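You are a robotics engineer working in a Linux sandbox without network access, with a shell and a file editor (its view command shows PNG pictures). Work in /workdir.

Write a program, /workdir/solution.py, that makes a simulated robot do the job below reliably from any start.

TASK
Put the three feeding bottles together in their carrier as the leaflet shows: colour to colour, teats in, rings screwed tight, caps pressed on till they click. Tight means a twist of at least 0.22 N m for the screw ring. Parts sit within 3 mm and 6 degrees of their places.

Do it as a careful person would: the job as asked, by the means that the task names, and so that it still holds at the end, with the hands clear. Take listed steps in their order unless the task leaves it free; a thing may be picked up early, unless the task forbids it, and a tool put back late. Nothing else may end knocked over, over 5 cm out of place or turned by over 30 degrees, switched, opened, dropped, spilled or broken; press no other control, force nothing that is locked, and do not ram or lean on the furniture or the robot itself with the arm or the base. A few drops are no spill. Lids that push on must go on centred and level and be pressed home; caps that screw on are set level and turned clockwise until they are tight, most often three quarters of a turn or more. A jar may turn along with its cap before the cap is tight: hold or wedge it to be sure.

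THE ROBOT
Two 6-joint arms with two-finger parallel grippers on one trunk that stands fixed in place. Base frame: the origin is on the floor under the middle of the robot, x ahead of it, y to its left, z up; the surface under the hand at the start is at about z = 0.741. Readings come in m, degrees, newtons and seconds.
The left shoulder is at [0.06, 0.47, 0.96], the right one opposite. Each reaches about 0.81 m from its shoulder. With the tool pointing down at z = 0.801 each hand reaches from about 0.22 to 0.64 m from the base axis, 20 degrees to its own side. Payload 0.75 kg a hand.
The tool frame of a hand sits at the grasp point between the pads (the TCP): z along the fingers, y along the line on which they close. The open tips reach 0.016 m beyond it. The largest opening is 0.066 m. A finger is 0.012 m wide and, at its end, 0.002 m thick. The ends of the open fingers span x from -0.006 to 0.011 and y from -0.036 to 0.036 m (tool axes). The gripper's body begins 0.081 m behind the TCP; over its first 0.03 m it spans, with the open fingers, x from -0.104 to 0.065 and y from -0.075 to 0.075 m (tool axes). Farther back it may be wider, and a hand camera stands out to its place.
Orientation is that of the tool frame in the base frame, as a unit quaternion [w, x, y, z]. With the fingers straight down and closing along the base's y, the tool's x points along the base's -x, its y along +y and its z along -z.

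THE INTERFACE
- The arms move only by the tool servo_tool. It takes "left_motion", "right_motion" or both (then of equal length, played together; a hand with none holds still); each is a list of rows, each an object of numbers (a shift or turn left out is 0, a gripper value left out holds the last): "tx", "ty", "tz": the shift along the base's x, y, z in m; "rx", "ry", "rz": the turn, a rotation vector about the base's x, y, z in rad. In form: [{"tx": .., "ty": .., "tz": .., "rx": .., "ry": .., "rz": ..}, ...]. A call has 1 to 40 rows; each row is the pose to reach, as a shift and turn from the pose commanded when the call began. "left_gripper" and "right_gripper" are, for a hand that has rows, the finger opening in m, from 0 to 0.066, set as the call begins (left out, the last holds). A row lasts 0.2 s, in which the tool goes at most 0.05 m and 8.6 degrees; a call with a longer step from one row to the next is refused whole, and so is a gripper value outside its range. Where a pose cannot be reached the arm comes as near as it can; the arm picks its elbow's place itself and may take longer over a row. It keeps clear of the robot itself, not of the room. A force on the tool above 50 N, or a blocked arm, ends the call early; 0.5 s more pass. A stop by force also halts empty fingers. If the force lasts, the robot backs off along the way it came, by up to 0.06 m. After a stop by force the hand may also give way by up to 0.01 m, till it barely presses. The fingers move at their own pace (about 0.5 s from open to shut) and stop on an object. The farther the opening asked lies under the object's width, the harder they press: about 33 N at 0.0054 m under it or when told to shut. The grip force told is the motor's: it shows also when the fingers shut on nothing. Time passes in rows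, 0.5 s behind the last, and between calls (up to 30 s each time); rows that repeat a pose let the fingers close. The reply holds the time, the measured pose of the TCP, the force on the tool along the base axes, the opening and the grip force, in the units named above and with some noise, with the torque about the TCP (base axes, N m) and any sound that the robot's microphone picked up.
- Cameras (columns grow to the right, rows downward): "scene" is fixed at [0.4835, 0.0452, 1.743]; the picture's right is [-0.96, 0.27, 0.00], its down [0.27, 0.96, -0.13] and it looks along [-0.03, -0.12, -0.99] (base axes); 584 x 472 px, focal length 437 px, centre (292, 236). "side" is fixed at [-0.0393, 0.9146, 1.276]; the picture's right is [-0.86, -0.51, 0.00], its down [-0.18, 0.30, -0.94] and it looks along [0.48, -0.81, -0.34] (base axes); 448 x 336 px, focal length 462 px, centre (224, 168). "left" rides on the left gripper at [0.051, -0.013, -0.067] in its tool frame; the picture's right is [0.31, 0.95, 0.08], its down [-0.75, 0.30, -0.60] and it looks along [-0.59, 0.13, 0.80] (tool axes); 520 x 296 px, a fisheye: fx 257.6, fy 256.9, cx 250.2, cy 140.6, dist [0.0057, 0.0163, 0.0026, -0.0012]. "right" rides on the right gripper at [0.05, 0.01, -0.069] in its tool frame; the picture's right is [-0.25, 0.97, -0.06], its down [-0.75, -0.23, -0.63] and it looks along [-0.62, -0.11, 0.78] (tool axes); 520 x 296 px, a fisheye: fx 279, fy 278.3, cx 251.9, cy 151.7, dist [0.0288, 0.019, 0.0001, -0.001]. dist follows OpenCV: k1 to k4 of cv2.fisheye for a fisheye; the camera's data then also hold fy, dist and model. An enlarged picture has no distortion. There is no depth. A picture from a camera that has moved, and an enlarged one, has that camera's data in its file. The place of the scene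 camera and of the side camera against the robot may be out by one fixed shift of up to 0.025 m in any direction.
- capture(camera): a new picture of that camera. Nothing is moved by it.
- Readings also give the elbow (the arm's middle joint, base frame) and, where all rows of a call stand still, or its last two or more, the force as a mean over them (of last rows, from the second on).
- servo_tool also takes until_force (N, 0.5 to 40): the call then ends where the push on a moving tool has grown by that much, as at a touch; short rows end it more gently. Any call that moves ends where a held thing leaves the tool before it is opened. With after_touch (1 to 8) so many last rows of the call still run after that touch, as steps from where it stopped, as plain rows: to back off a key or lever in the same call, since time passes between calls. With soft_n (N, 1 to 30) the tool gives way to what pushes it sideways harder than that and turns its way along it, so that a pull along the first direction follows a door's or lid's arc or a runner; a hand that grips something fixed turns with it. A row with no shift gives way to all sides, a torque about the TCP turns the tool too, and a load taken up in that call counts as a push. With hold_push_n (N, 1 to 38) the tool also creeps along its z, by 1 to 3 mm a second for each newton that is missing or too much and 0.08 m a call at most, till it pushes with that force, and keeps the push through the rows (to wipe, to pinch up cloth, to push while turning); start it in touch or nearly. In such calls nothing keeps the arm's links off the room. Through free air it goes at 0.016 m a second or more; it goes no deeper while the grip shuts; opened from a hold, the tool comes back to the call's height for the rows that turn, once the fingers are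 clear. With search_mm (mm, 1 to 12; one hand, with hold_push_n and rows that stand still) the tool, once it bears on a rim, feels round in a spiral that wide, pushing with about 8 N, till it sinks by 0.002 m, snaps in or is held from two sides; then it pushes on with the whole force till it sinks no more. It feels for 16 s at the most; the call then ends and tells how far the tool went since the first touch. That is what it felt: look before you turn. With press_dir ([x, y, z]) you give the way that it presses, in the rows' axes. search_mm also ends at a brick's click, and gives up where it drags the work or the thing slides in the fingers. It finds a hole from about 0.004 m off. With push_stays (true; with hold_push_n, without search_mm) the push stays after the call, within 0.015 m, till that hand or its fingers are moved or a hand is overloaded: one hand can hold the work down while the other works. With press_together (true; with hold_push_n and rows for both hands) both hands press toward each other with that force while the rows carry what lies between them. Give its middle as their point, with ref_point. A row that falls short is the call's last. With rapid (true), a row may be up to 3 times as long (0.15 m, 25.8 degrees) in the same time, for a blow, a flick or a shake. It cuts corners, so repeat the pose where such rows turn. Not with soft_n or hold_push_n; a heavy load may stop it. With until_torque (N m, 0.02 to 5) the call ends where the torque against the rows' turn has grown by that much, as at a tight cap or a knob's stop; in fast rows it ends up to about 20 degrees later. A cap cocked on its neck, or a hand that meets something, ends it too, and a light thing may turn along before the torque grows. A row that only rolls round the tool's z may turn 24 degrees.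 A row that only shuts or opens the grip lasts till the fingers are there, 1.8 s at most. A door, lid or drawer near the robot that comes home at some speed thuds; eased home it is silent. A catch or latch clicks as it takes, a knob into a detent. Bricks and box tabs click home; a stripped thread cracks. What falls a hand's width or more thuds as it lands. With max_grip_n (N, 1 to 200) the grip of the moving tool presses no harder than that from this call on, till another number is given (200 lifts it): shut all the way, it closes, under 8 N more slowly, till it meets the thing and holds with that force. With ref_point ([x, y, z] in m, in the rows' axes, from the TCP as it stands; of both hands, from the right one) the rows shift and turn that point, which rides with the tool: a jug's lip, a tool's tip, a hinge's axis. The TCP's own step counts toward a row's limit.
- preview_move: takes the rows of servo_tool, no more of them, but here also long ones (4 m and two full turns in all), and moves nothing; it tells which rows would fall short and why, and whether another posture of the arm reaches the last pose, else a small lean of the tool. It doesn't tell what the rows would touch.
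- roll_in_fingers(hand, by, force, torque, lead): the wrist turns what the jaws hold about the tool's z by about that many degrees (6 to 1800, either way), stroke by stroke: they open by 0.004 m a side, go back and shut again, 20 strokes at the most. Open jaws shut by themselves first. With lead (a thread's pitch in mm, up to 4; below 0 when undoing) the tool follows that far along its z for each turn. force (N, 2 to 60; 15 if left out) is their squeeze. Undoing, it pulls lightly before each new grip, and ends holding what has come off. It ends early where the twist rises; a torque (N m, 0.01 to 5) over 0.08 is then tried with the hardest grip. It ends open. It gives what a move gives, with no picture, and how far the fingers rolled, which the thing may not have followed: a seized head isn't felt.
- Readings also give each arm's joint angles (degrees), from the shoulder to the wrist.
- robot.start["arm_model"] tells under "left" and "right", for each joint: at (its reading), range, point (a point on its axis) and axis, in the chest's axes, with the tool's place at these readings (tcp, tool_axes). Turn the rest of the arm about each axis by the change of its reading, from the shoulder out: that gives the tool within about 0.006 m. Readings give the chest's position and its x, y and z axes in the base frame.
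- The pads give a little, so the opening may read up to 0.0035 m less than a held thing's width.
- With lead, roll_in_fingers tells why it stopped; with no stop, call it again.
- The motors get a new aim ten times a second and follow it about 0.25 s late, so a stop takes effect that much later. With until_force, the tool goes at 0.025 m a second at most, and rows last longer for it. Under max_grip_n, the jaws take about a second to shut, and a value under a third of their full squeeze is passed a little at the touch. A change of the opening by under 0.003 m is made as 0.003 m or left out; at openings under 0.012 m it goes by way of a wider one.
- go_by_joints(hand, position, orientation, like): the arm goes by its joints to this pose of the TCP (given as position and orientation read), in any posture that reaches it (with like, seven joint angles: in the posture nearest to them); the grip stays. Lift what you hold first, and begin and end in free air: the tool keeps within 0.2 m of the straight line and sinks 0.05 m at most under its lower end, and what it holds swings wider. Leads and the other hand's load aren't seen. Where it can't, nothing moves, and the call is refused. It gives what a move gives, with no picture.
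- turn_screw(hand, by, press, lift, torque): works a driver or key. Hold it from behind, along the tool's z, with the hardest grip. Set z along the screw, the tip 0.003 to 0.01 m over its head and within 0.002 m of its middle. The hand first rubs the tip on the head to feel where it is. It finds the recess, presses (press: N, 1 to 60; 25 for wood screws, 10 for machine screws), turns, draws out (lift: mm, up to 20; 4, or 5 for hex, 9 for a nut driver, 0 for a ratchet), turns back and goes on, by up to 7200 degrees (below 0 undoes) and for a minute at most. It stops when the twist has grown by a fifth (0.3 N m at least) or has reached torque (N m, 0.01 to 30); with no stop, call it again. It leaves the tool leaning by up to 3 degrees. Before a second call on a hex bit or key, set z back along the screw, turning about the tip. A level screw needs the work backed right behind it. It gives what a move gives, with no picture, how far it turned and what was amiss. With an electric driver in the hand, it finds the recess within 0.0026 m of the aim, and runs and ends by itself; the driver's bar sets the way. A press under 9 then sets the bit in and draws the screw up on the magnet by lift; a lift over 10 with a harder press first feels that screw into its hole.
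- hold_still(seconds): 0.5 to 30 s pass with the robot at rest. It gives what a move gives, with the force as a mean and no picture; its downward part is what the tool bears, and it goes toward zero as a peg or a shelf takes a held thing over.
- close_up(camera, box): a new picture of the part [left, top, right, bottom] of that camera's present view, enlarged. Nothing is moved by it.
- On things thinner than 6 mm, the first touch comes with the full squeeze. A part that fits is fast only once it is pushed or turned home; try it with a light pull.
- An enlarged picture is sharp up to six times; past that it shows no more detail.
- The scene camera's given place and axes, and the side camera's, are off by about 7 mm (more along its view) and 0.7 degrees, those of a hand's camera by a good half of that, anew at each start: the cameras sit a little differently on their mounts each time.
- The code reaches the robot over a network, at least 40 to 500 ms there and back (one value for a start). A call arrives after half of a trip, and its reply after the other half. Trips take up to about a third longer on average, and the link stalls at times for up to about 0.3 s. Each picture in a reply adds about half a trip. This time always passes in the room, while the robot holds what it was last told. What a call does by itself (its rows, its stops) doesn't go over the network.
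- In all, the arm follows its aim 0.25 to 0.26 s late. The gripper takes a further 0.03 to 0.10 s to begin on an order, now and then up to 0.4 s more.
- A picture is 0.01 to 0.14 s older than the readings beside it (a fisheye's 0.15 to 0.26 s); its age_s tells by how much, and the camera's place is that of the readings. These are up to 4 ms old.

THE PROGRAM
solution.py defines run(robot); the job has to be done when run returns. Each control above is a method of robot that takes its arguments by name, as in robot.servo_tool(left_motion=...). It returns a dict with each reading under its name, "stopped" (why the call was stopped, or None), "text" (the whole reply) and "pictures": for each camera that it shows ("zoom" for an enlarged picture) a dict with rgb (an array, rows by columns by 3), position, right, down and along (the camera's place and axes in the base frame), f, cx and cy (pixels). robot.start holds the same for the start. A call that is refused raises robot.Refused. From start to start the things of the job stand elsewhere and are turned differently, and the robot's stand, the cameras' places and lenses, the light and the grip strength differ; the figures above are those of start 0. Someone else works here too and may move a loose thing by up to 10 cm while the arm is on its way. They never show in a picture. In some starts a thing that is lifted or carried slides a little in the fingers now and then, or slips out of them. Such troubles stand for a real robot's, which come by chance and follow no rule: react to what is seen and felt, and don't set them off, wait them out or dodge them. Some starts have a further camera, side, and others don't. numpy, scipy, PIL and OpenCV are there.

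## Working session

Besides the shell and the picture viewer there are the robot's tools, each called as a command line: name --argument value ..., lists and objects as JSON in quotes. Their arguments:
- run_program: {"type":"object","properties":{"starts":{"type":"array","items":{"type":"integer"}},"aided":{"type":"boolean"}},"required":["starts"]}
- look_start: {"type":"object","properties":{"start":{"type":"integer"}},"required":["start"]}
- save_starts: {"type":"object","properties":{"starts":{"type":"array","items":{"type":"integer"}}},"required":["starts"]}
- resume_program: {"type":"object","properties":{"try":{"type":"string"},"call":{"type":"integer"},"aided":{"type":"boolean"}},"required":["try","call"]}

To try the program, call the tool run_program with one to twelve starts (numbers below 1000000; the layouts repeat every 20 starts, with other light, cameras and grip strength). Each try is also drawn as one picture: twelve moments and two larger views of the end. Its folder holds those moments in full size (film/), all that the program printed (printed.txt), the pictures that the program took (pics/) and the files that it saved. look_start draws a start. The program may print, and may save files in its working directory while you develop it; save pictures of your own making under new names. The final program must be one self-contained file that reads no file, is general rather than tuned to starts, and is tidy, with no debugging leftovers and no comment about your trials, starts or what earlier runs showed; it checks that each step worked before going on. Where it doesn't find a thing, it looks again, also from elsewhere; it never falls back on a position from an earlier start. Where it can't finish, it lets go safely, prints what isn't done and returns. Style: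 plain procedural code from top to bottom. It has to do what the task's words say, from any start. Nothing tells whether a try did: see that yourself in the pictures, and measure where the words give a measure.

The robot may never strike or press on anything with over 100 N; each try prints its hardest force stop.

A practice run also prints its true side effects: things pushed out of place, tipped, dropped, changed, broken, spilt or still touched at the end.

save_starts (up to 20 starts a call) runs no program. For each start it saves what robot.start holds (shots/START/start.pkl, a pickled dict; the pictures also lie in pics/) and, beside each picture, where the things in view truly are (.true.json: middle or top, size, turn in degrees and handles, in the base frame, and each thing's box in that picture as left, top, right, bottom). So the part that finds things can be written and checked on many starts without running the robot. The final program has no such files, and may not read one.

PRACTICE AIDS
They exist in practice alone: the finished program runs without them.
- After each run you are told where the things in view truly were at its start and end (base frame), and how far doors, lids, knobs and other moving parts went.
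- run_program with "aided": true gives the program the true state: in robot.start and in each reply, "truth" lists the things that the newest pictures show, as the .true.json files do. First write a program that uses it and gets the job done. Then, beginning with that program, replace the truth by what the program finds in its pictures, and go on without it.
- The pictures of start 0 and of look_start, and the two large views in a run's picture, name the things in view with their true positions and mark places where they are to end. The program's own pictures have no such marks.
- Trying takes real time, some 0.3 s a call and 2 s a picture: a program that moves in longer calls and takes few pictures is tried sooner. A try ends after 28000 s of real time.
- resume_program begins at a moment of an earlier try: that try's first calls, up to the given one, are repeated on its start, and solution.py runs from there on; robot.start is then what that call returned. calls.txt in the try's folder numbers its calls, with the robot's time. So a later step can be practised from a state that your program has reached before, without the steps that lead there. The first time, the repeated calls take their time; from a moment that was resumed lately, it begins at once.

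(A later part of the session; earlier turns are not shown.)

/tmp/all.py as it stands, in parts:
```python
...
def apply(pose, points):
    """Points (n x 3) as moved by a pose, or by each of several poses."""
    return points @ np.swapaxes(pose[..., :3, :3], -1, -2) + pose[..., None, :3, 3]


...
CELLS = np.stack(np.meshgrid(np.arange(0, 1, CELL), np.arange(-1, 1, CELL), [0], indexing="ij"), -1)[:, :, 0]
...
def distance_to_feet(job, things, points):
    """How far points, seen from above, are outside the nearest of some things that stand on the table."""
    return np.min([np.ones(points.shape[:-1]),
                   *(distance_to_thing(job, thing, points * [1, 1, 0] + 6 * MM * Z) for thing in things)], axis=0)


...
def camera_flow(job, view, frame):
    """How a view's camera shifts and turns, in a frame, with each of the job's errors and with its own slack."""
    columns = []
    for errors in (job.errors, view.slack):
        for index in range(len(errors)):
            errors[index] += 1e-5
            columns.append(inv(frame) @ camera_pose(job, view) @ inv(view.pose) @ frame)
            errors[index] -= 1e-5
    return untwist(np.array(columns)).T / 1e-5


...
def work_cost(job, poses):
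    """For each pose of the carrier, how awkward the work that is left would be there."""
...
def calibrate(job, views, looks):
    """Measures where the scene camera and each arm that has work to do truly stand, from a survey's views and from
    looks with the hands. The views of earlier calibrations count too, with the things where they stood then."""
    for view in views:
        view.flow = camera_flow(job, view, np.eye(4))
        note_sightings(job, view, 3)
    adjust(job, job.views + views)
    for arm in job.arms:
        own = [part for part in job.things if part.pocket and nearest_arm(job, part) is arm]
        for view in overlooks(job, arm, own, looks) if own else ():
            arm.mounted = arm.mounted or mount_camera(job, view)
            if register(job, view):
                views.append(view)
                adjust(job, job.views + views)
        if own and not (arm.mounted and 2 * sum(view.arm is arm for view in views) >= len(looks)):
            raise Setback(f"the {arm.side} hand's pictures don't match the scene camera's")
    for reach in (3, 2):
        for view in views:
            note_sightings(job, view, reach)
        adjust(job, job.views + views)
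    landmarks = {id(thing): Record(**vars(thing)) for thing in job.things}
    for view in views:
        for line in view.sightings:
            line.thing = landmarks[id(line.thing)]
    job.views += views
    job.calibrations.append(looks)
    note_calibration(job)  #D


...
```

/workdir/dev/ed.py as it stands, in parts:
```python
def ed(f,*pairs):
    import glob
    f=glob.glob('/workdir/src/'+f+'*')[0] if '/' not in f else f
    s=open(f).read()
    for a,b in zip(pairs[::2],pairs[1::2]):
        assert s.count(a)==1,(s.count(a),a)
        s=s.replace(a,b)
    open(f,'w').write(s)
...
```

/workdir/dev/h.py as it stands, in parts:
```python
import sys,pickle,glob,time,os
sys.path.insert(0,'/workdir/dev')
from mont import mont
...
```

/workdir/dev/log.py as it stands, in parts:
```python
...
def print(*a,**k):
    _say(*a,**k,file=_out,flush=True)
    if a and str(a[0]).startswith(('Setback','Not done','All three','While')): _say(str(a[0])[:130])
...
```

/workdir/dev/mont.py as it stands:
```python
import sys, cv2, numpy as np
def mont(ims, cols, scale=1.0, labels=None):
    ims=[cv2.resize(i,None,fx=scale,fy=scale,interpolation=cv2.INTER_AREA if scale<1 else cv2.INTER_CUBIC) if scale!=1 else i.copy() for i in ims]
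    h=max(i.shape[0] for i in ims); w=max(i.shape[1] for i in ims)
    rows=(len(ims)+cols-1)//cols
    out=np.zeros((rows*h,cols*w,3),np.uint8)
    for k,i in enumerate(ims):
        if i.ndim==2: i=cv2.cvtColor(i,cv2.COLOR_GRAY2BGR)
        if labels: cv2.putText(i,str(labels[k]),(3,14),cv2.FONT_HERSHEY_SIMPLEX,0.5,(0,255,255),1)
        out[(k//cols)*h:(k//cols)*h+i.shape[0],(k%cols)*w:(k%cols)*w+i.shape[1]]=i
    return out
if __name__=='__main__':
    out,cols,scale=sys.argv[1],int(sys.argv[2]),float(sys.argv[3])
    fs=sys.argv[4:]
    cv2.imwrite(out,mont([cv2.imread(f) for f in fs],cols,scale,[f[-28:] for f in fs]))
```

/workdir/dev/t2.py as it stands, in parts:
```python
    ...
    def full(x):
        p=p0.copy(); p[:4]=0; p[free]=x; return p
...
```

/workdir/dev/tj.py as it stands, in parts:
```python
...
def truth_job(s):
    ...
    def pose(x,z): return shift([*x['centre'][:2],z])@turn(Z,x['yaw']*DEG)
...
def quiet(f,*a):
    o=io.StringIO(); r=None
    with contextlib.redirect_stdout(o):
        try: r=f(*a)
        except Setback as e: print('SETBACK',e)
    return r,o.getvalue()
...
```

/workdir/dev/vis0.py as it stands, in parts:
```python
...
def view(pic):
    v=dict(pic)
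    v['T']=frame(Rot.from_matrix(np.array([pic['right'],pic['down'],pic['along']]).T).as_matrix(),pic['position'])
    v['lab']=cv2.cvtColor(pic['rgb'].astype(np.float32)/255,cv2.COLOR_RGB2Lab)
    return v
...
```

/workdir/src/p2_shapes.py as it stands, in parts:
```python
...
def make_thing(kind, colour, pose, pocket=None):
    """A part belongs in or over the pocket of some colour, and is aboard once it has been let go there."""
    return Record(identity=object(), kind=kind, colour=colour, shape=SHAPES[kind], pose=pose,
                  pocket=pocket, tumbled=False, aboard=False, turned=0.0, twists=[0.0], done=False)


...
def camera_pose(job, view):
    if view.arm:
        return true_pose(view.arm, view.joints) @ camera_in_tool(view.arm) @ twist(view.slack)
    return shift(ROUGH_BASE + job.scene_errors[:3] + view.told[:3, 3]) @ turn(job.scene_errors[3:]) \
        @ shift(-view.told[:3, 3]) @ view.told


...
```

```bash
cd /workdir && for s in 209 211 212; do echo == $s; cut -c1-400 runs/033_start$s/out.txt | head -30; done; echo; cut -c1-400 runs/030_start209/out.txt | head -12; cat dev/log.py
```

```text
== 209
   tray 0.89#0 0.87#1 next 0.00   ring 0.95#0 0.95#2 0.94#1 next 0.00   carrier 0.94#0 next 0.00   carrier 0.94#0 next 0.00   ring 0.95#2 0.95#0 0.94#1 next 0.00   teat 0.99#0 0.98#1 0.98#2 next 0.00   bottle 0.85#1 0.83#0 0.82#2 next 0.00   cap 0.86#0 0.84#2 0.81#1 next 0.00 missing []
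<0.92>[0/5 2][0/6 1][0/7 4][0/6 2][4/10 11944][2/3 15][8/8 3][7/7 0]Setback: the left hand's pictures don't match the scene camera's
     at call 23
   tray 0.91#0 0.85#1 next 0.00   ring 0.95#1 0.95#0 0.94#2 next 0.00   carrier 0.94#0 next 0.00    #29 fit carrier sup 0.94 share 0.96 d[-0.1 -0.   0.   0.   0.  -0. ] 
   ring 0.95#0 0.95#1 0.94#2 next 0.00   teat 0.99#1 0.99#2 0.98#0 next 0.00   bottle 0.85#2 0.84#0 0.81#1 next 0.00   cap 0.86#1 0.86#0 0.82#2 next 0.00 missing []
[0/5 1][0/6 2][0/7 4][0/6 2][1/9 2][3/3 16][8/8 3][7/7 0]Setback: the left hand's pictures don't match the scene camera's
     at call 45
   tray 0.92#0 0.89#1 next 0.00   ring 0.95#0 0.94#2 0.94#1 next 0.00   carrier 0.94#0 next 0.00    #51 fit carrier sup 0.94 share 0.93 d[-0.  -0.1  0.   0.   0.  -0. ] 
   ring 0.95#0 0.94#2 0.94#1 next 0.00   teat 0.99#2 0.99#1 0.99#0 next 0.00   bottle 0.85#0 0.84#2 0.81#1 next 0.00   cap 0.85#0 0.85#1 0.82#2 next 0.00 missing []
[0/5 3][0/6 1][0/7 4][0/6 1][1/10 1][3/3 16][8/8 3][7/7 1]Setback: the left hand's pictures don't match the scene camera's
     at call 67
   tray 0.92#0 0.80#1 next 0.00   ring 0.95#1 0.94#0 0.93#2 next 0.00   carrier 0.94#0 next 0.00    #73 fit carrier sup 0.94 share 0.96 d[-0. -0.  0.  0.  0.  0.] 
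   ring 0.95#1 0.95#0 0.94#2 next 0.00   teat 0.99#0 0.99#2 0.99#1 next 0.00   bottle 0.86#0 0.85#2 0.83#1 next 0.00   cap 0.87#1 0.81#0 0.80#2 next 0.00 missing []
[0/5 2][0/6 2][0/7 4][0/6 1][1/9 1][2/3 14][8/8 6][7/7 1]Setback: the left hand's pictures don't match the scene camera's
     at call 89
   tray 0.88#1 0.87#0 next 0.00   ring 0.95#1 0.95#0 0.94#2 next 0.00   carrier 0.94#0 next 0.00    #95 fit carrier sup 0.94 share 1.00 d[ 0.  0.  0.  0.  0. -0.] 
   ring 0.95#0 0.95#1 0.94#2 next 0.00   teat 0.99#1 0.99#2 0.98#0 next 0.00   bottle 0.85#0 0.84#1 0.83#2 next 0.00   cap 0.85#0 0.84#1 0.82#2 next 0.00 missing []
[0/5 2][0/6 2][0/7 4][0/6 1][1/9 2][3/3 16][8/8 2][7/7 1]Setback: the left hand's pictures don't match the scene camera's
     at call 111
   tray 0.92#0 0.87#1 next 0.00   ring 0.95#1 0.95#0 0.94#2 next 0.00   carrier 0.94#0 next 0.00    #117 fit carrier sup 0.94 share 0.96 d[-0.  -0.1  0.   0.   0.   0. ] 
   ring 0.95#1 0.95#0 0.94#2 next 0.00   teat 0.99#2 0.98#1 0.98#0 next 0.00   bottle 0.86#0 0.84#2 0.82#1 next 0.00   cap 0.88#1 0.83#0 0.77#2 next 0.00 missing []
[0/5 3][0/6 1][0/7 4][0/6 1][1/10 1][3/3 17][8/8 3][7/7 1]Setback: the left hand's pictures don't match the scene camera's
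     at call 133
Not done: pink bottle, blue bottle, green bottle, pink teat, blue teat, green teat, pink ring, blue ring, green ring, pink cap, blue cap, green cap
== 211
   tray 0.96#0 0.89#1 next 0.00   ring 0.94#1 0.93#2 0.91#0 next 0.00   carrier 0.94#0 next 0.00   carrier 0.94#0 next 0.00   ring 0.93#1 0.93#2 0.92#0 next 0.00   teat 0.98#2 0.98#0 0.92#1 next 0.00   bottle 0.87#0 0.84#5 0.81#2 next 0.33   cap 0.81#1 0.78#0 0.74#2 next 0.00 missing []
<0.95>[0/5 2][0/6 2][0/6 3][0/6 1][3/12 13][0/4 1][0/6 4][5/5 25]Setback: the left hand's pictures don't match the scene camera's
     at call 22
   tray 0.96#1 0.91#0 next 0.00   ring 0.94#2 0.93#1 0.92#0 next 0.00   carrier 0.94#0 next 0.00    #27 fit carrier sup 0.94 share 0.74 d[0. 0. 0. 0. 0. 0.] 
   ring 0.94#2 0.92#1 0.92#0 next 0.00   teat 0.98#2 0.98#0 0.95#1 next 0.00   bottle 0.86#1 0.86#5 0.81#7 next 0.34   cap 0.83#1 0.79#0 0.77#2 next 0.00 missing []
[0/6 2][0/6 3][0/6 4][0/7 2][0/11 1821][4/4 22][6/7 7][6/6 1]Setback: the left hand's pictures don't match the scene camera's
     at call 43
   tray 0.96#0 0.89#1 next 0.00   ring 0.92#1 0.92#2 0.92#0 next 0.00   carrier 0.94#0 next 0.00    #49 fit carrier sup 0.94 share 0.77 d[-0.  0.  0.  0.  0. -0.] 
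   ring 0.93#0 0.92#1 0.92#2 next 0.00   teat 0.98#2 0.97#1 0.95#0 next 0.00   bottle 0.86#2 0.86#9 0.82#0 next 0.30   cap 0.80#0 0.77#2 0.76#1 next 0.00 missing []
[0/5 3][0/7 3][0/6 2][0/7 1][0/13 143796][0/4 1][0/7 3][0/6 2]Setback: the left hand's pictures don't match the scene camera's
     at call 65
   tray 0.93#0 0.90#1 next 0.00   ring 0.94#0 0.93#2 0.92#1 next 0.00   carrier 0.94#0 next 0.00    #70 fit carrier sup 0.94 share 0.80 d[-0.1 -0.   0.   0.   0.  -0. ] 
   ring 0.94#0 0.93#2 0.93#1 next 0.00   teat 0.98#2 0.97#0 0.92#1 next 0.00   bottle 0.86#2 0.85#1 0.81#5 next 0.35   cap 0.82#1 0.79#0 0.76#2 next 0.00 missing []
[6/6 26][7/7 3][6/6 2][8/8 1][12/12 3][3/3 1][7/7 2][6/6 1]<0.92>[6/6 11][3/3 1][9/9 0][10/10 3][7/7 0][5/5 0][8/8 1][6/6 0]
size 0.9727 [ 0.   0.3  0.3 -0.1 -1.2  1.9  3.2 -2.4 11.7] [ 0.4  0.4 -0.4 -2.5 -0.6  2.3 -2.5  0.5  9. ]
map residual 1.2
   tray 0.96#0 0.90#1 next 0.00    #109 fit carrier sup 0.94 share 0.75 d[ 0.1 -0.   0.   0.   0.   0. ] E[-0.4  0.5 -0.7] tilt 0/0 yaw -0
   ring 0.94#1 0.93#0 0.91#2 next 0.00   teat 0.98#0 0.97#1 0.96#2 next 0.00   bottle 0.86#2 0.84#4 0.80#0 next 0.31   cap 0.81#0 0.81#2 0.77#1 next 0.00 missing []
tray E [-1.   0.6] [-2.1 -2.2]
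tray E [-1.1 -1. ] [-2.1 -2.3]
==== carrier call 109 t 299
   slide [-220.5  -23.1] 0 work 0.17 overlap [0. 0. 0. 0. 0. 0. 0. 0. 0. 0. 0. 0.]
   grasp left cost 0.94 tilt 23 strain 0.06 crowd 0.00 site 21 [-31.  54.  63. -23.  50.  61.]
    #111 fit carrier sup 0.78 share 0.89 d[-0.3  0.2  0.   0.   0.  -0.1] E[-0.7  0.7 -0.7] tilt 0/0 yaw -0
      [113]  off[-0.1  0.5 -1.6 -0.1 -0.  -0.1] F[-8.  4.  3.] T-0.07 g44.9
      gap 16.0 force 33
      [115] E[-3.1 -0.  -0.7] tilt 0/0 yaw -1 off[ 9.5 10.6 -0.4 -0.1  0.3  3.1] F[ 9. -4. -4.] T0.32 g16.1
      [116] E[-3.  -1.4 -0.7] tilt 0/0 yaw -1 off[-1.4 -2.6 -1.   0.1  0.7  0.7] F[ 8. -5. -7.] T0.22 g16.0
      [117] E[-3.3 -3.1 -0.7] tilt 0/0 yaw -1 off[ 1.  -2.2 -1.6 -0.   0.1  0.3] F[ 6. -4. -4.] T0.22 g16.0
   tray 0.96#0 0.91#1 next 0.00    #127 fit carrier sup 0.90 share 1.00 d[ 2.5 -2.6  0.   0.   0.   0.9] E[-0.1  0.  -0.7] tilt 0/0 yaw -0
== 212
   tray 0.95#0 0.90#1 next 0.00   ring 0.91#0 0.91#2 0.87#1 next 0.00   carrier 0.94#0 next 0.00   carrier 0.94#0 next 0.00   ring 0.92#1 0.91#2 0.90#0 next 0.00   teat 0.98#2 0.97#0 0.96#1 next 0.00   bottle 0.83#1 0.81#0 0.79#5 next 0.40   cap 0.88#2 0.87#0 0.82#1 next 0.00 missing []
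<0.92>[0/5 0][7/7 22][6/6 2][9/9 2][10/10 1][6/6 0][11/11 1][6/6 1]<0.91>[8/8 12][3/3 1][12/12 1][9/9 1][7/7 1][5/5 1][8/8 1][8/7 0]
size 0.9385 [ 0.4 -0.2  0.3 -1.3 -0.1  0.1  1.8  0.9  5.5] [-0.3 -0.1 -0.1  1.4 -1.8 -1.9 -4.2 -1.9  5.6]
map residual 0.8
   tray 0.95#0 0.90#1 next 0.00    #47 fit carrier sup 0.93 share 1.00 d[-0.  0.  0.  0.  0.  0.] E[-0.2  0.5 -0.1] tilt 0/0 yaw 0
   ring 0.92#0 0.91#1 0.91#2 next 0.00   teat 0.97#0 0.95#2 0.95#1 next 0.00   bottle 0.85#3 0.82#1 0.77#0 next 0.37   cap 0.90#1 0.86#2 0.83#0 next 0.00 missing []
tray E [-1.1  0.3] [-1.5 -2.3]
tray E [-0.8  0.8] [-1.5 -2.6]
==== carrier call 47 t 128
   slide [-179.4   -5.3] -45 work 0.21 overlap [0. 0. 0. 0. 0. 0. 0. 0. 0. 0. 0. 0.]
   grasp left cost 0.57 tilt 23 strain 0.10 crowd 0.00 site 21 [-48.  55.  61.  22.  49. -55.]
    #49 fit carrier sup 0.87 share 0.84 d[-0.6  0.2  0.   0.   0.   0.1] E[-0.8  0.7 -0.1] tilt 0/0 yaw 0
      [51]  off[-0.3 -1.1  0.6 -0.1 -0.  -0.1] F[-6.  6.  1.] T0.01 g44.9
      gap 15.4 force 33
      [53] E[-2.3 -0.5 -0.1] tilt 0/0 yaw 1 off[11.4 12.8 -1.7  0.1 -0.1  2.2] F[ 9. -7. -4.] T0.24 g15.4
      [54] E[-2.3  0.9 -0.1] tilt 0/0 yaw 1 off[-3.9 -3.5 -3.6  0.3  0.4 -0.7] F[ 8. -7. -5.] T0.11 g15.4
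      [55] E[-2.3  1.2 -0.1] tilt 0/0 yaw 0 off[-3.3 -1.6 -3.5  0.4  0.5 -0.3] F[ 5. -5. -7.] T0.08 g15.4
   tray 0.95#0 0.90#1 next 0.00    #64 fit carrier sup 0.91 share 1.00 d[-1.8 -0.5  0.   0.   0.  -0.7] E[-0.5  0.  -0.1] tilt 0/0 yaw -0
   ring 0.92#2 0.90#0 0.90#1 next 0.00   teat 0.99#0 0.97#2 0.97#1 next 0.00   bottle 0.85#4 0.83#0 0.76#1 next 0.38   cap 0.91#1 0.86#0 0.81#2 next 0.00 missing []
Traceback (most recent call last):
  File "solution.py", line 1830, in run
    _run(proxy)
    ~~~~^^^^^^^
  File "solution.py", line 1739, in run
    work(job)
    ~~~~^^^^^
  File "solution.py", line 1700, in work
    calibrate(job, views, CARRIER_LOOKS)
    ~~~~~~~~~^^^^^^^^^^^^^^^^^^^^^^^^^^^
  File "solution.py", line 1286, in calibrate

   ring 0.95#0 0.94#2 0.94#1 next 0.00   carrier 0.94#0 next 0.00    #6 fit carrier sup 0.94 share 1.00 d[-0. -0.  0.  0.  0. -0.] 
   ring 0.95#0 0.95#2 0.94#1 next 0.00   teat 0.99#1 0.99#0 0.99#2 next 0.00   bottle 0.85#0 0.83#1 0.82#2 next 0.00   cap 0.82#1 0.79#0 0.75#2 next 0.00 missing []
<0.93>[5/5 13][6/6 0][6/6 0][7/7 0][9/9 0][5/5 0][8/8 1][7/7 1]<0.94>[6/6 15][3/3 2][8/8 1][8/8 2][7/7 0][5/5 0][7/7 2][6/6 0]
size 0.9670 [-0.2  0.1  0.   0.2 -2.9 -2.  -3.8 -1.5 -2.5] [ 0.2  0.1  0.3 -2.4 -0.5  3.2  1.2  0.7 -0.9]
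map residual 1.8
==== pink bottle call 39 t 100
   slide [-266.5  -72.1] 15 work 0.17 overlap [0. 0. 0. 0. 0. 0. 0. 0. 0. 0. 0. 0.]
   grasp left cost 1.44 tilt 29 strain 0.09 crowd 0.00 [-28.  55.  61.  -3.  38.   8.]
    #42 fit carrier sup 0.87 share 0.76 d[-0.8  0.3  0.   0.   0.  -0.2] E[-0.7  0.3  0.2] tilt 0/0 yaw -0
      [44]  off[-0.4  0.2 -0.4 -0.   0.   0. ] F[-7.  4.  2.] T-0.05 g45.0
      gap 14.8 force 33
      [46] E[-0.1 -0.2  0.2] tilt 0/0 yaw 1 off[ 7.2  9.4 -1.7  0.3 -0.   0.8] F[ 8. -3. -3.] T0.06 g14.8


import pickle as _pickle, time as _time, os as _os
np.set_printoptions(precision=1,suppress=True,linewidth=200)
_out=open('out.txt','w')
_say=print
D=Record(LOG=[],map=None,resumed=False,setbacks=0,truth=[],n=0,im=None,view=None,base=0,job=None,ids={})
def print(*a,**k):
    _say(*a,**k,file=_out,flush=True)
    if a and str(a[0]).startswith(('Setback','Not done','All three','While')): _say(str(a[0])[:130])
_KIND={'bottle carrier':'carrier','feeding bottle':'bottle','bottle teat':'teat','screw ring':'ring','teat cap':'cap'}
def _mine(x):
    k,b,dz=D.map; c=(x['centre'][0]+1j*x['centre'][1])*k+b
    return np.array([c.real,c.imag,x['centre'][2]+dz])
def true_of(job,t):
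    T=[x for x in D.truth if _KIND.get(x['name'])==t.kind]
    if not T or D.map is None: return ''
    m=middle_of(job,t); x=min(T,key=lambda x:norm(_mine(x)-m))
    return 'E%s tilt %d/%.0f'%(((m-_mine(x))*1000).round(1),x['tilt'],lean(t.pose)/DEG)+(' yaw %.0f'%((bearing(t.pose[:3,0])/DEG-np.angle(D.map[0])/DEG-x['yaw']+45)%90-45) if t.shape.angular else '')
def note_calibration(job):
    print('\nsize %.4f'%job.size,*[(a.errors[:9]*np.repeat([1/DEG,1000],[6,3])).round(1) for a in job.arms])
    T=[x for n,k,r in D.LOG[-32:] for x in r.get('truth') or [] if x['name'] in _KIND]
    if not T: return
    A=np.array([middle_of(job,t) for t in job.things]); B=np.array([min((x['centre'] for x in T if _KIND[x['name']]==t.kind),key=lambda c:norm(c[:2]-a[:2])) for t,a in zip(job.things,A)])
    a,b=A[:,:2]@[1,1j],B[:,:2]@[1,1j]; k=np.vdot(b-b.mean(),a-a.mean()); k/=abs(k)
    D.map=k,a.mean()-k*b.mean(),np.mean(A[:,2]-B[:,2]); print('map residual %.1f'%(abs(a-k*b-D.map[1]).max()*1000))
_BGR=dict(brown=(0,255,255),pink=(255,0,255),blue=(255,0,0),green=(0,160,0),yellow=(0,0,255),white=(0,0,0))
def note_fit(job,view,things,lines,frame,before):
    if view is not D.view:
        D.view=view; D.n=len(D.LOG)-1+D.base; D.im=np.ascontiguousarray((view.rgb[...,::-1]*255).astype(np.uint8)); D.lines={}
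    for l in lines: D.lines[id(l.thing)]=pixels(view,job.size*l.points,l.thing.pose),_BGR[l.thing.colour]
    im=D.im.copy()
    for P,col in D.lines.values():
        for p in P:
            if abs(p).max()<3000: cv2.circle(im,tuple(int(x) for x in np.round(p*16)),14,col,-1,cv2.LINE_AA,4)
    cv2.imwrite('f%03d.jpg'%D.n,im,[cv2.IMWRITE_JPEG_QUALITY,92])
    d=untwist(inv(frame)@things[0].pose@inv(before)@frame)*np.repeat([1000,1/DEG],3); t=things[0] if things[0].kind=='carrier' else things[-1]
    print('    #%d fit %s%s sup %.2f share %.2f d%s'%(D.n,'held ' if any(a.held is t for a in job.arms) else '',t.kind+'+'*(len(things)>1),support_of(lines),sum(l.share for l in lines if l.thing is t),d.round(1)),true_of(job,t))
def note_move(job,arm,goal,tag=''):
    r=job.reading
    print('      [%d] %s off%s F%s T%.2f g%.1f'%(len(D.LOG)-1+D.base,tag,(steps_from(goal,tool_now(job,arm))*np.repeat([1000,1/DEG],3)).round(1),np.round(r.get(arm.side+'_mean force',r[arm.side+'_wrist_force'])),r[arm.side+'_torque'][2],gap_now(job,arm)*1000))
def note_step_down(job,arm,miss):
    print(' (%.1f %.1f %.1f|%.0f)'%(*(miss*1000),job.reading[arm.side+'_wrist_force'][2]),end='')
def _slim(job):
    keep=job.robot,job.views; job.robot=None; job.views=[]
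    _pickle.dump((job,D.map),open('job%03d.pkl'%(len(D.LOG)-1+D.base),'wb')); job.robot,job.views=keep
def note_step(job,name):
    if name=='carrier' and D.map:
        for x in {x['name']:x for n,k,r in D.LOG[-8:] for x in r.get('truth') or [] if 'tray' in x['name']}.values():
            t=min(job.trays,key=lambda t:norm(t.pose[:3,3]-_mine(x))); print('tray E',((t.pose[:3,3]-_mine(x))[:2]*1000).round(1),(norm(t.pose[:3,:2],axis=0)*job.size*[250,203]-1000*np.array(x['size'][1::-1])).round(1))
    print('==== %s call %d t %.0f'%(name,len(D.LOG)-1+D.base,job.reading['t'])); _slim(job)
    if name==OPT.get('until'): raise SystemExit
def note_setback(job):
    D.setbacks+=1; print('     at call',len(D.LOG)-1+D.base); _slim(job); return D.setbacks>=OPT.get('setbacks',99)
def resume(job):
    D.job=job
    if not OPT.get('resume'): return job
    old,D.map=_pickle.load(open(OPT['resume'],'rb')); old.robot=job.robot; D.resumed=not OPT.get('survey'); D.base=int(OPT['resume'][-7:-4]); D.job=old
    if 'left_position' in job.robot.start0: old.reading=job.robot.start0
    old.arms[0].errors,old.arms[1].errors,old.scene_errors=np.split(old.errors,[15,30])
    for a,b in [(old,job),*zip(old.arms,job.arms),*zip([old.carrier,*old.parts],[job.carrier,*job.parts])]:
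        for k,v in vars(b).items():
            if k=='shape' or not hasattr(a,k): setattr(a,k,v)
    if OPT.get('survey'): back_off(old)
    return old
def resumed(job):
    r=D.resumed; D.resumed=False; return r
_run=run
def run(robot):
    start=robot.start
    if OPT.get('resume'): start=_pickle.load(open(_os.path.dirname(OPT['resume'])+'/log.pkl','rb'))[0][2]
    LOG=D.LOG; LOG.append(('start',{},start))
    def wrap(name):
        def f(**kw):
            r=getattr(robot,name)(**kw); LOG.append((name,kw,r)); D.truth=r.get('truth') or D.truth
            if r.get('stopped') or r.get('heard'): print('      [%d] stopped: %s; heard: %s'%(len(LOG)-1+D.base,(r.get('stopped') or '')[:150],r.get('heard')))
            return r
        return f
    proxy=Record(start=start,start0=robot.start,Refused=robot.Refused,**{n:wrap(n) for n in('servo_tool','capture','close_up','hold_still','preview_move','go_by_joints')})
    try:
        _run(proxy)
        proxy.capture(camera='scene')
    except SystemExit: pass
    except Exception:
        import traceback; print(traceback.format_exc()); raise
    finally:
        _pickle.dump(LOG,open('log.pkl','wb')); _say('cpu %.0f s, calls %d'%(_time.process_time(),len(LOG)))
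```

```bash
cd /workdir && diff src_bak3/p5_calib.py src/p5_calib.py; sed -n '/^def calibrate/,$p' src_bak3/p7_find.py; cat dev/ed.py
```

```text
30a31
>     things = list({id(line.thing): line.thing for view in views for line in view.sightings}.values())
33c34
<                    np.full(3 * len(job.things) + 1, 0.1)]
---
>                    np.full(3 * len(things) + 1, 0.1)]
35c36
<         values = np.concatenate([job.errors, *(view.slack for view in views), np.zeros(3 * len(job.things) + 1)])
---
>         values = np.concatenate([job.errors, *(view.slack for view in views), np.zeros(3 * len(things) + 1)])
41c42
<                 column = first_thing + 3 * job.things.index(line.thing)
---
>                 column = first_thing + 3 * things.index(line.thing)
45,46c46,47
<                 spots = pixels(view, np.multiply.outer([job.size + 1e-5, job.size], line.points), line.thing.pose)
<                 flow = np.c_[edge_flow(job, view, line, np.eye(4)), dot(spots[0] - spots[1], line.inward) / 1e-5]
---
>                 flow = np.c_[edge_flow(job, view, line, np.eye(4), np.eye(6)),
>                              edge_flow(job, view, line, line.thing.pose, GROWTH)]
57c58
<         for thing, (x, y, angle) in zip(job.things, places.reshape(-1, 3)):
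---
>         for thing, (x, y, angle) in zip(things, places.reshape(-1, 3)):
65c66
<     lines = fit(job, view, tips, view.pose, np.diag([3 * MM, 3 * MM, 6 * MM, 0.3 * DEG, 0.3 * DEG, 0.3 * DEG]))
---
>     lines = fit(job, view, tips, view.pose, spread_of([3, 3, 6, 0.3, 0.3, 0.3]))
77c78
<     flow = (camera_flow(job, view, frame) - camera_flow(job, job.views[0], frame))[:, :count]
---
>     flow = (camera_flow(job, view, frame) - camera_flow(job, job.overview, frame))[:, :count]
87c88
<     return len(view.sightings) >= max(3, 0.6 * sum(line.share > 0.25 for line in lines))
---
>     return len(view.sightings) >= max(1, 0.6 * sum(line.share > 0.25 for line in lines))
def calibrate(job):
    """Measures where the scene camera and each arm that has work to do truly stand, by looking at the things."""
    for view in job.views:
        view.flow = camera_flow(job, view, np.eye(4))
        note_sightings(job, view, 3)
    adjust(job, job.views)
    for arm in job.arms:
        own = [part for part in job.parts if part in job.things and nearest_arm(job, part) is arm]
        for view in overlooks(job, arm, own) if own else ():
            arm.mounted = arm.mounted or mount_camera(job, view)
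            if register(job, view):
                job.views.append(view)
                adjust(job, job.views)
        if own and not (arm.mounted and sum(view.arm is arm for view in job.views) >= 4):
            raise Setback(f"the {arm.side} hand's pictures don't match the scene camera's")
    for reach in (3, 2):
        for view in job.views:
            note_sightings(job, view, reach)
        adjust(job, job.views)
    job.overview.pose = camera_pose(job, job.overview)
    job.table = map_table(job.overview)
    job.furniture = furniture_points(job)
    job.calibrated = True
    note_calibration(job)  #D
def ed(f,*pairs):
    import glob
    f=glob.glob('/workdir/src/'+f+'*')[0] if '/' not in f else f
    s=open(f).read()
    for a,b in zip(pairs[::2],pairs[1::2]):
        assert s.count(a)==1,(s.count(a),a)
        s=s.replace(a,b)
    open(f,'w').write(s)
def fn(name,new):
    """replace a top-level function, wherever it is"""
    import glob,re
    for f in glob.glob('/workdir/src/p*.py'):
        s=open(f).read(); m=re.search(r'^def %s\(.*?(?=\n\n\n|\Z)'%name,s,re.S|re.M)
        if m:
            rest=s[m.end():]
            if new.strip(): s=s[:m.start()]+new.strip('\n')+(rest or '\n')
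            else: s=s[:m.start()].rstrip('\n')+(rest or '\n') if not s[:m.start()].rstrip('\n').split('\n')[-1].startswith('# ---') else s[:m.start()]+rest.lstrip('\n')
            open(f,'w').write(s); return
    raise KeyError(name)
```

```bash
cd /workdir && cat > /tmp/e.py <<'EOF'
import sys; sys.path.insert(0,'/workdir/dev')
from ed import *
ed('p5','''    columns = []
    for errors in''','''    columns, back = [], inv(camera_pose(job, view)) @ frame
    for errors in''','camera_pose(job, view) @ inv(view.pose) @ frame)','camera_pose(job, view) @ back)')
ed('p7','Record(**vars(thing)) for','make_thing(thing.kind, thing.colour, thing.pose) for')
EOF
python3 /tmp/e.py; cat dev/tj.py; cat dev/h.py; grep -A12 "==== carrier" runs/033_start201/out.txt | cut -c1-200 | head -30;  grep -A12 "==== carrier" runs/033_start100/out.txt | cut -c1-200 | head -30; ls runs/033_start201 runs/033_start201/film
```

```text
# jobs built from the truth of saved starts
from h import *
import json,io,contextlib
def truth_job(s):
    st=pickle.load(open('/workdir/shots/%d/start.pkl'%s,'rb')); job=make_job(Record(start=st)); T={}
    for f in glob.glob('/workdir/shots/%d/pics/*.true.json'%s):
        for x in json.load(open(f))['things']: T[x['name'],tuple(x['centre'])]=x
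    T=list(T.values()); c=[x for x in T if x['name']=='bottle carrier']
    if not c: return None
    job.size=c[0]['size'][0]/.2394
    def pose(x,z): return shift([*x['centre'][:2],z])@turn(Z,x['yaw']*DEG)
    job.carrier.pose=pose(c[0],0); job.things=[job.carrier]
    for k in('bottle','teat','ring','cap'):
        for p,x in zip([p for p in job.parts if p.kind==k],[x for x in T if KIND.get(x['name'])==k]): p.pose=pose(x,.004); job.things.append(p)
    job.trays=[make_thing('tray','brown',pose(x,0)@turn(Z,np.pi/2)@np.diag([x['size'][1]/.25/job.size,x['size'][0]/.203/job.size,1/job.size,1])) for x in T if 'tray' in x['name']]
    if len(job.things)<13 or len(job.trays)<2: return None
    job.overview=make_view(job,st['pictures']['scene']); job.table=map_table(job.overview); mark_busy_cells(job,job.table); job.leaflet=leaflet_points(job)
    hull=cv2.fillConvexPoly(np.zeros(job.table.bare.shape,np.uint8),cv2.convexHull(cv2.findNonZero(job.table.bare.astype(np.uint8))),1)>0
    job.table.bare=hull&(distance_to_feet(job,job.trays+[job.carrier],CELLS)>.005)&~smoothed(job.table.leaflet,cv2.MORPH_CLOSE,.06)
    for a in job.arms:
        a.mounted=any(nearest_arm(job,p) is a for p in job.parts); a.last_view=make_view(job,st['pictures'][a.side],a)
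    return job
def quiet(f,*a):
    o=io.StringIO(); r=None
    with contextlib.redirect_stdout(o):
        try: r=f(*a)
        except Setback as e: print('SETBACK',e)
    return r,o.getvalue()
if __name__=='__main__':
  kinds=sys.argv[1].split(','); exec(sys.argv[2] if len(sys.argv)>2 else '')
  for s in range(300,340):
    job=truth_job(s)
    if not job: continue
    arms=[a for a in job.arms if a.mounted]; out=[]
    if work_cost(job,job.carrier.pose[None])[0]>.7:
        way,o=quiet(slide_way,job); sk=apply(way,job.size*job.carrier.shape.skin); out.append('w%.2f ov%.0f'%(work_cost(job,way[-1:])[0],-1000*min(0,min((np.maximum(abs(q[...,0])*norm(t.pose[:3,0])-.125*job.size*norm(t.pose[:3,0]),abs(q[...,1])*norm(t.pose[:3,1])-.1015*job.size*norm(t.pose[:3,1]))).min() for t in job.trays for q in [apply(inv(t.pose),sk)])))); job.carrier.pose=way[-1]
    for p in job.parts:
        if p.kind in kinds:
            r,o=quiet(plan_grasp,job,p,seat_of(job,p),arms); w=o.split(); out.append('%s%s:%s/%s/%s'%(p.kind[0],w[1][0],w[3][:3],w[5],w[9][1:])+('@%.0f'%((r[1]@shift(PAD))[2,3]*1000-4) if r else ''))
        p.pose=seat_of(job,p); p.aboard=True
    print(s,*out)
import sys,pickle,glob,time,os
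sys.path.insert(0,'/workdir/dev')
from mont import mont
_src=''.join(open(f).read() for f in sorted(glob.glob('/workdir/src/p*.py'))); open('/tmp/all.py','w').write(_src)
exec(compile(_src,'/tmp/all.py','exec'))
np.set_printoptions(precision=2,suppress=True,linewidth=220)
KIND={'bottle carrier':'carrier','feeding bottle':'bottle','bottle teat':'teat','screw ring':'ring','teat cap':'cap'}
def load(name): return pickle.load(open(glob.glob('/workdir/runs/'+name)[0]+'/log.pkl','rb'))
def shots(L):
    """(index, camera, picture, last reading)"""
    last=L[0][2]
    for i,(n,kw,r) in enumerate(L):
        if n in('capture','close_up'):
            (cam,pic),=r['pictures'].items(); yield i,cam,pic,last
        elif 'left_position' in r: last=r
def dots(view,sets,k=2,im=None):
    if im is None: im=cv2.resize((view.rgb[...,::-1]*255).astype(np.uint8),None,fx=k,fy=k,interpolation=cv2.INTER_CUBIC)
    for P,col in sets:
        for p in P:
            if abs(p).max()<3000: cv2.circle(im,tuple(int(x) for x in np.round(((p+.5)*k-.5)*16)),18,col,-1,cv2.LINE_AA,4)
    return im
def fake_job(L):
    S=list(shots(L)); z=iter([s for s in S if s[1]=='zoom'])
    robot=Record(capture=lambda camera:{'pictures':{'scene':S[0][2]}},close_up=lambda camera,box:{'pictures':{'zoom':next(z)[2]}})
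    job=Record(size=1.0,errors=np.zeros(36),scene_errors=np.zeros(6),robot=robot,things=[],chance=np.random.default_rng(0),reading=L[0][2],arms=[make_arm(L[0][2],h) for h in('left','right')])
    link(job); return job
def link(job): job.arms[0].errors,job.arms[1].errors,job.scene_errors=np.split(job.errors,[15,30])
def fake_survey(job):
    whole,views=scene_views(job); busy=CELLS[job.table.busy]
    d=np.array([norm((pixels(v,busy)-v.extent/2)/v.extent,axis=1) for v in views]).argmin(0)
    for k,v in enumerate(views): v.cells=busy[d==k]
    for k in('ring','carrier','teat','bottle','cap'):
        f=search(job,views,[make_thing(k,c,None) for c in dict(teat=['yellow']*3,carrier=['white']).get(k,COLOURS)],STANDING[k],dict(ring=.05,carrier=.02).get(k,.012))
        if k in('ring','carrier'): job.size*=np.mean([p.larger for p in f])
    return whole,views
BGR=dict(brown=(0,255,255),pink=(255,0,255),blue=(255,0,0),green=(0,160,0),yellow=(0,0,255),white=(0,0,0))
def overlay(job,v,k=1.5,things=None): return dots(v,[(pixels(v,job.size*l.points,l.thing.pose),BGR[l.thing.colour]) for l in outlines(job,v,things or job.things,50)],k)
STARTS=(100,101,102,103,104,105,106,107,108,109,110,16)
def note_fit(*a): pass
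def note_move(*a): pass
def true_of(*a): return ''
def job_at(run,n):
    job,_=pickle.load(open(glob.glob('/workdir/runs/'+run)[0]+'/job%03d.pkl'%n,'rb')); link(job)
    for t in [job.carrier,*job.parts]: t.shape=SHAPES[t.kind]
    return job
==== carrier call 70 t 191
   slide [-283.9  147.7] 0 work 0.19 overlap [ 0.  0.  0. 10. 18. 28. 33. 33. 14.  0.  0.  0.]
   grasp right cost 0.67 tilt 0 strain 0.29 crowd 0.00 site 22 [  29.   56.   52.   -1.   70. -141.]
    #72 fit carrier sup 0.88 share 0.83 d[-0.  -0.4  0.   0.   0.  -0. ] E[-0.3 -0.5 -0.2] tilt 0/0 yaw -0
      [74]  off[ 0.4 -0.5 -1.2 -0.2 -0.1  0. ] F[-4. -3.  1.] T0.01 g45.1
      gap 24.6 force 33
      [76] E[ 0.9 -0.8 -1.2] tilt 1/0 yaw 0 off[ 12.5 -11.1  -0.1  -0.2  -1.   -2.8] F[11.  4. -4.] T-0.16 g24.6
      [77] E[-2.8 -0.2 -0.2] tilt 0/0 yaw 2 off[-5.6  6.  -2.9 -0.2  0.3  1.7] F[ 4.  3. -5.] T0.04 g24.8
      [78] E[-2.7 -0.7 -0.2] tilt 0/0 yaw 2 off[-5.2 -0.1 -3.5 -0.5  0.4  0.8] F[ 4.  6. -6.] T0.02 g24.8
   tray 0.91#0 0.83#1 next 0.00    #87 fit carrier sup 0.94 share 1.00 d[-1.   2.8  0.   0.   0.  -1.8] E[ 0.3 -0.  -0.2] tilt 0/0 yaw -0
   ring 0.91#2 0.91#1 0.89#0 next 0.00   teat 0.99#0 0.99#2 0.98#1 next 0.00   bottle 0.83#3 0.78#10 0.78#14 next 0.38   cap 0.83#0 0.82#1 0.78#2 next 0.00 missing []
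Traceback (most recent call last):
  File "solution.py", line 1830, in run
==== carrier call 69 t 191
   slide [-201.    97.2] -15 work 0.18 overlap [ 0.  0.  0.  0. 10. 14. 14.  5.  0.  0.  0.  0.]
   grasp right cost 0.40 tilt 8 strain 0.00 crowd 0.00 site 21 [38. 47. 73. -4. 52. 34.]
    #71 fit carrier sup 0.93 share 0.83 d[ 0.4  0.1  0.   0.   0.  -0. ] E[-0.1 -0.5  0.1] tilt 0/0 yaw 0
      [73]  off[-0.1  0.1  0.7  0.  -0.2  0.2] F[-5. -4.  2.] T-0.04 g45.0
      gap 23.8 force 31
      [75] E[-5.2  0.1  0.1] tilt 0/0 yaw 1 off[ 17.3 -20.5  -3.8  -0.8  -0.3  -2.8] F[10.  1. -6.] T-0.02 g24.5
      [76] E[-7.8  0.2  0.1] tilt 0/0 yaw 1 off[-14.5  10.4  -8.1  -0.4   0.7   2.3] F[ 5.  6. -9.] T0.02 g24.6
      [77] E[-7.6  1.7  0.1] tilt 0/0 yaw 2 off[-3.  -5.3 -7.8 -1.   0.6 -0.3] F[ 3.  2. -9.] T-0.01 g24.6
   tray 0.97#0 0.91#1 next 0.00    #87 fit carrier sup 0.92 share 1.00 d[-1.1 -8.2  0.   0.   0.  -2. ] E[-0.1 -0.1  0.1] tilt 0/0 yaw -0
   ring 0.94#0 0.93#2 0.90#1 next 0.00   teat 0.98#1 0.98#2 0.96#0 next 0.00   bottle 0.79#12 0.77#0 0.77#8 next 0.44   cap 0.81#1 0.79#0 0.74#2 next 0.00 missing []
Traceback (most recent call last):
  File "solution.py", line 1830, in run
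runs/033_start201:
calls.txt
f031.jpg
f070.jpg
f072.jpg
f087.jpg
film
film.png
job024.pkl
job070.pkl
log.pkl
out.txt
pics
printed.txt
solution.py

runs/033_start201/film:
00_0s.png
01_8s.png
02_44s.png
03_59s.png
04_77s.png
05_96s.png
06_117s.png
07_141s.png
08_171s.png
09_191s.png
10_227s.png
11_237s.png
```

```bash
cd /workdir && cat > dev/sl.py <<'EOF'
from tj import *
exec(sys.argv[1] if len(sys.argv)>1 else '')
ims=[]
def P(p): return np.round(np.c_[(0.7-p[...,1].ravel())*300,(0.95-p[...,0].ravel())*300]).astype(np.int32)
def poly(im,job,t,pose,col): cv2.polylines(im,[cv2.convexHull(P(apply(pose,job.size*t.shape.skin)))],True,col,1,cv2.LINE_AA)
for s in range(300,320):
    job=truth_job(s) or truth_job(s+20)
    if not job: continue
    im=np.full((260,420,3),255,np.uint8)
    for p in P(CELLS[job.table.bare]): cv2.circle(im,tuple(map(int,p)),1,(255,220,200),-1)
    for t in job.trays: poly(im,job,t,t.pose,(0,80,160))
    t0=time.time(); w0=work_cost(job,job.carrier.pose[None])[0]; txt='%d w0 %.2f'%(s,w0)
    if w0>.5:
        way,o=quiet(slide_way,job)
        for w in way: poly(im,job,job.carrier,w,(160,160,160))
        poly(im,job,job.carrier,way[-1],(0,160,0)); txt+=' w %.2f clear %.0f %.1fs'%(work_cost(job,way[-1:])[0],1000*distance_to_feet(job,job.trays,apply(way,job.size*job.carrier.shape.skin)).min(),time.time()-t0)
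    poly(im,job,job.carrier,job.carrier.pose,(0,0,255)); cv2.putText(im,txt,(5,250),0,.5,(0,0,0)); print(txt); ims.append(im)
ims+=[ims[0]*0]*(-len(ims)%4)
cv2.imwrite('/workdir/v/sl.png',np.vstack([np.hstack(ims[i:i+4]) for i in range(0,len(ims),4)]))
EOF
python3 dev/sl.py
```

```text
300 w0 inf w 0.27 clear 9 0.7s
302 w0 inf w 0.23 clear 16 0.7s
303 w0 inf w 0.21 clear 43 0.6s
305 w0 inf w 0.19 clear 15 0.5s
306 w0 inf w 0.19 clear 47 0.7s
307 w0 inf w 0.21 clear 15 0.7s
309 w0 inf w 0.18 clear 24 0.6s
310 w0 inf w 0.17 clear -5 0.7s
312 w0 inf w 0.18 clear 59 0.6s
313 w0 inf w 0.20 clear 39 0.5s
314 w0 inf w 0.19 clear 35 0.6s
317 w0 inf w 0.20 clear 66 0.8s
318 w0 inf w 0.22 clear 26 0.5s
319 w0 inf w 0.21 clear 20 0.6s
```

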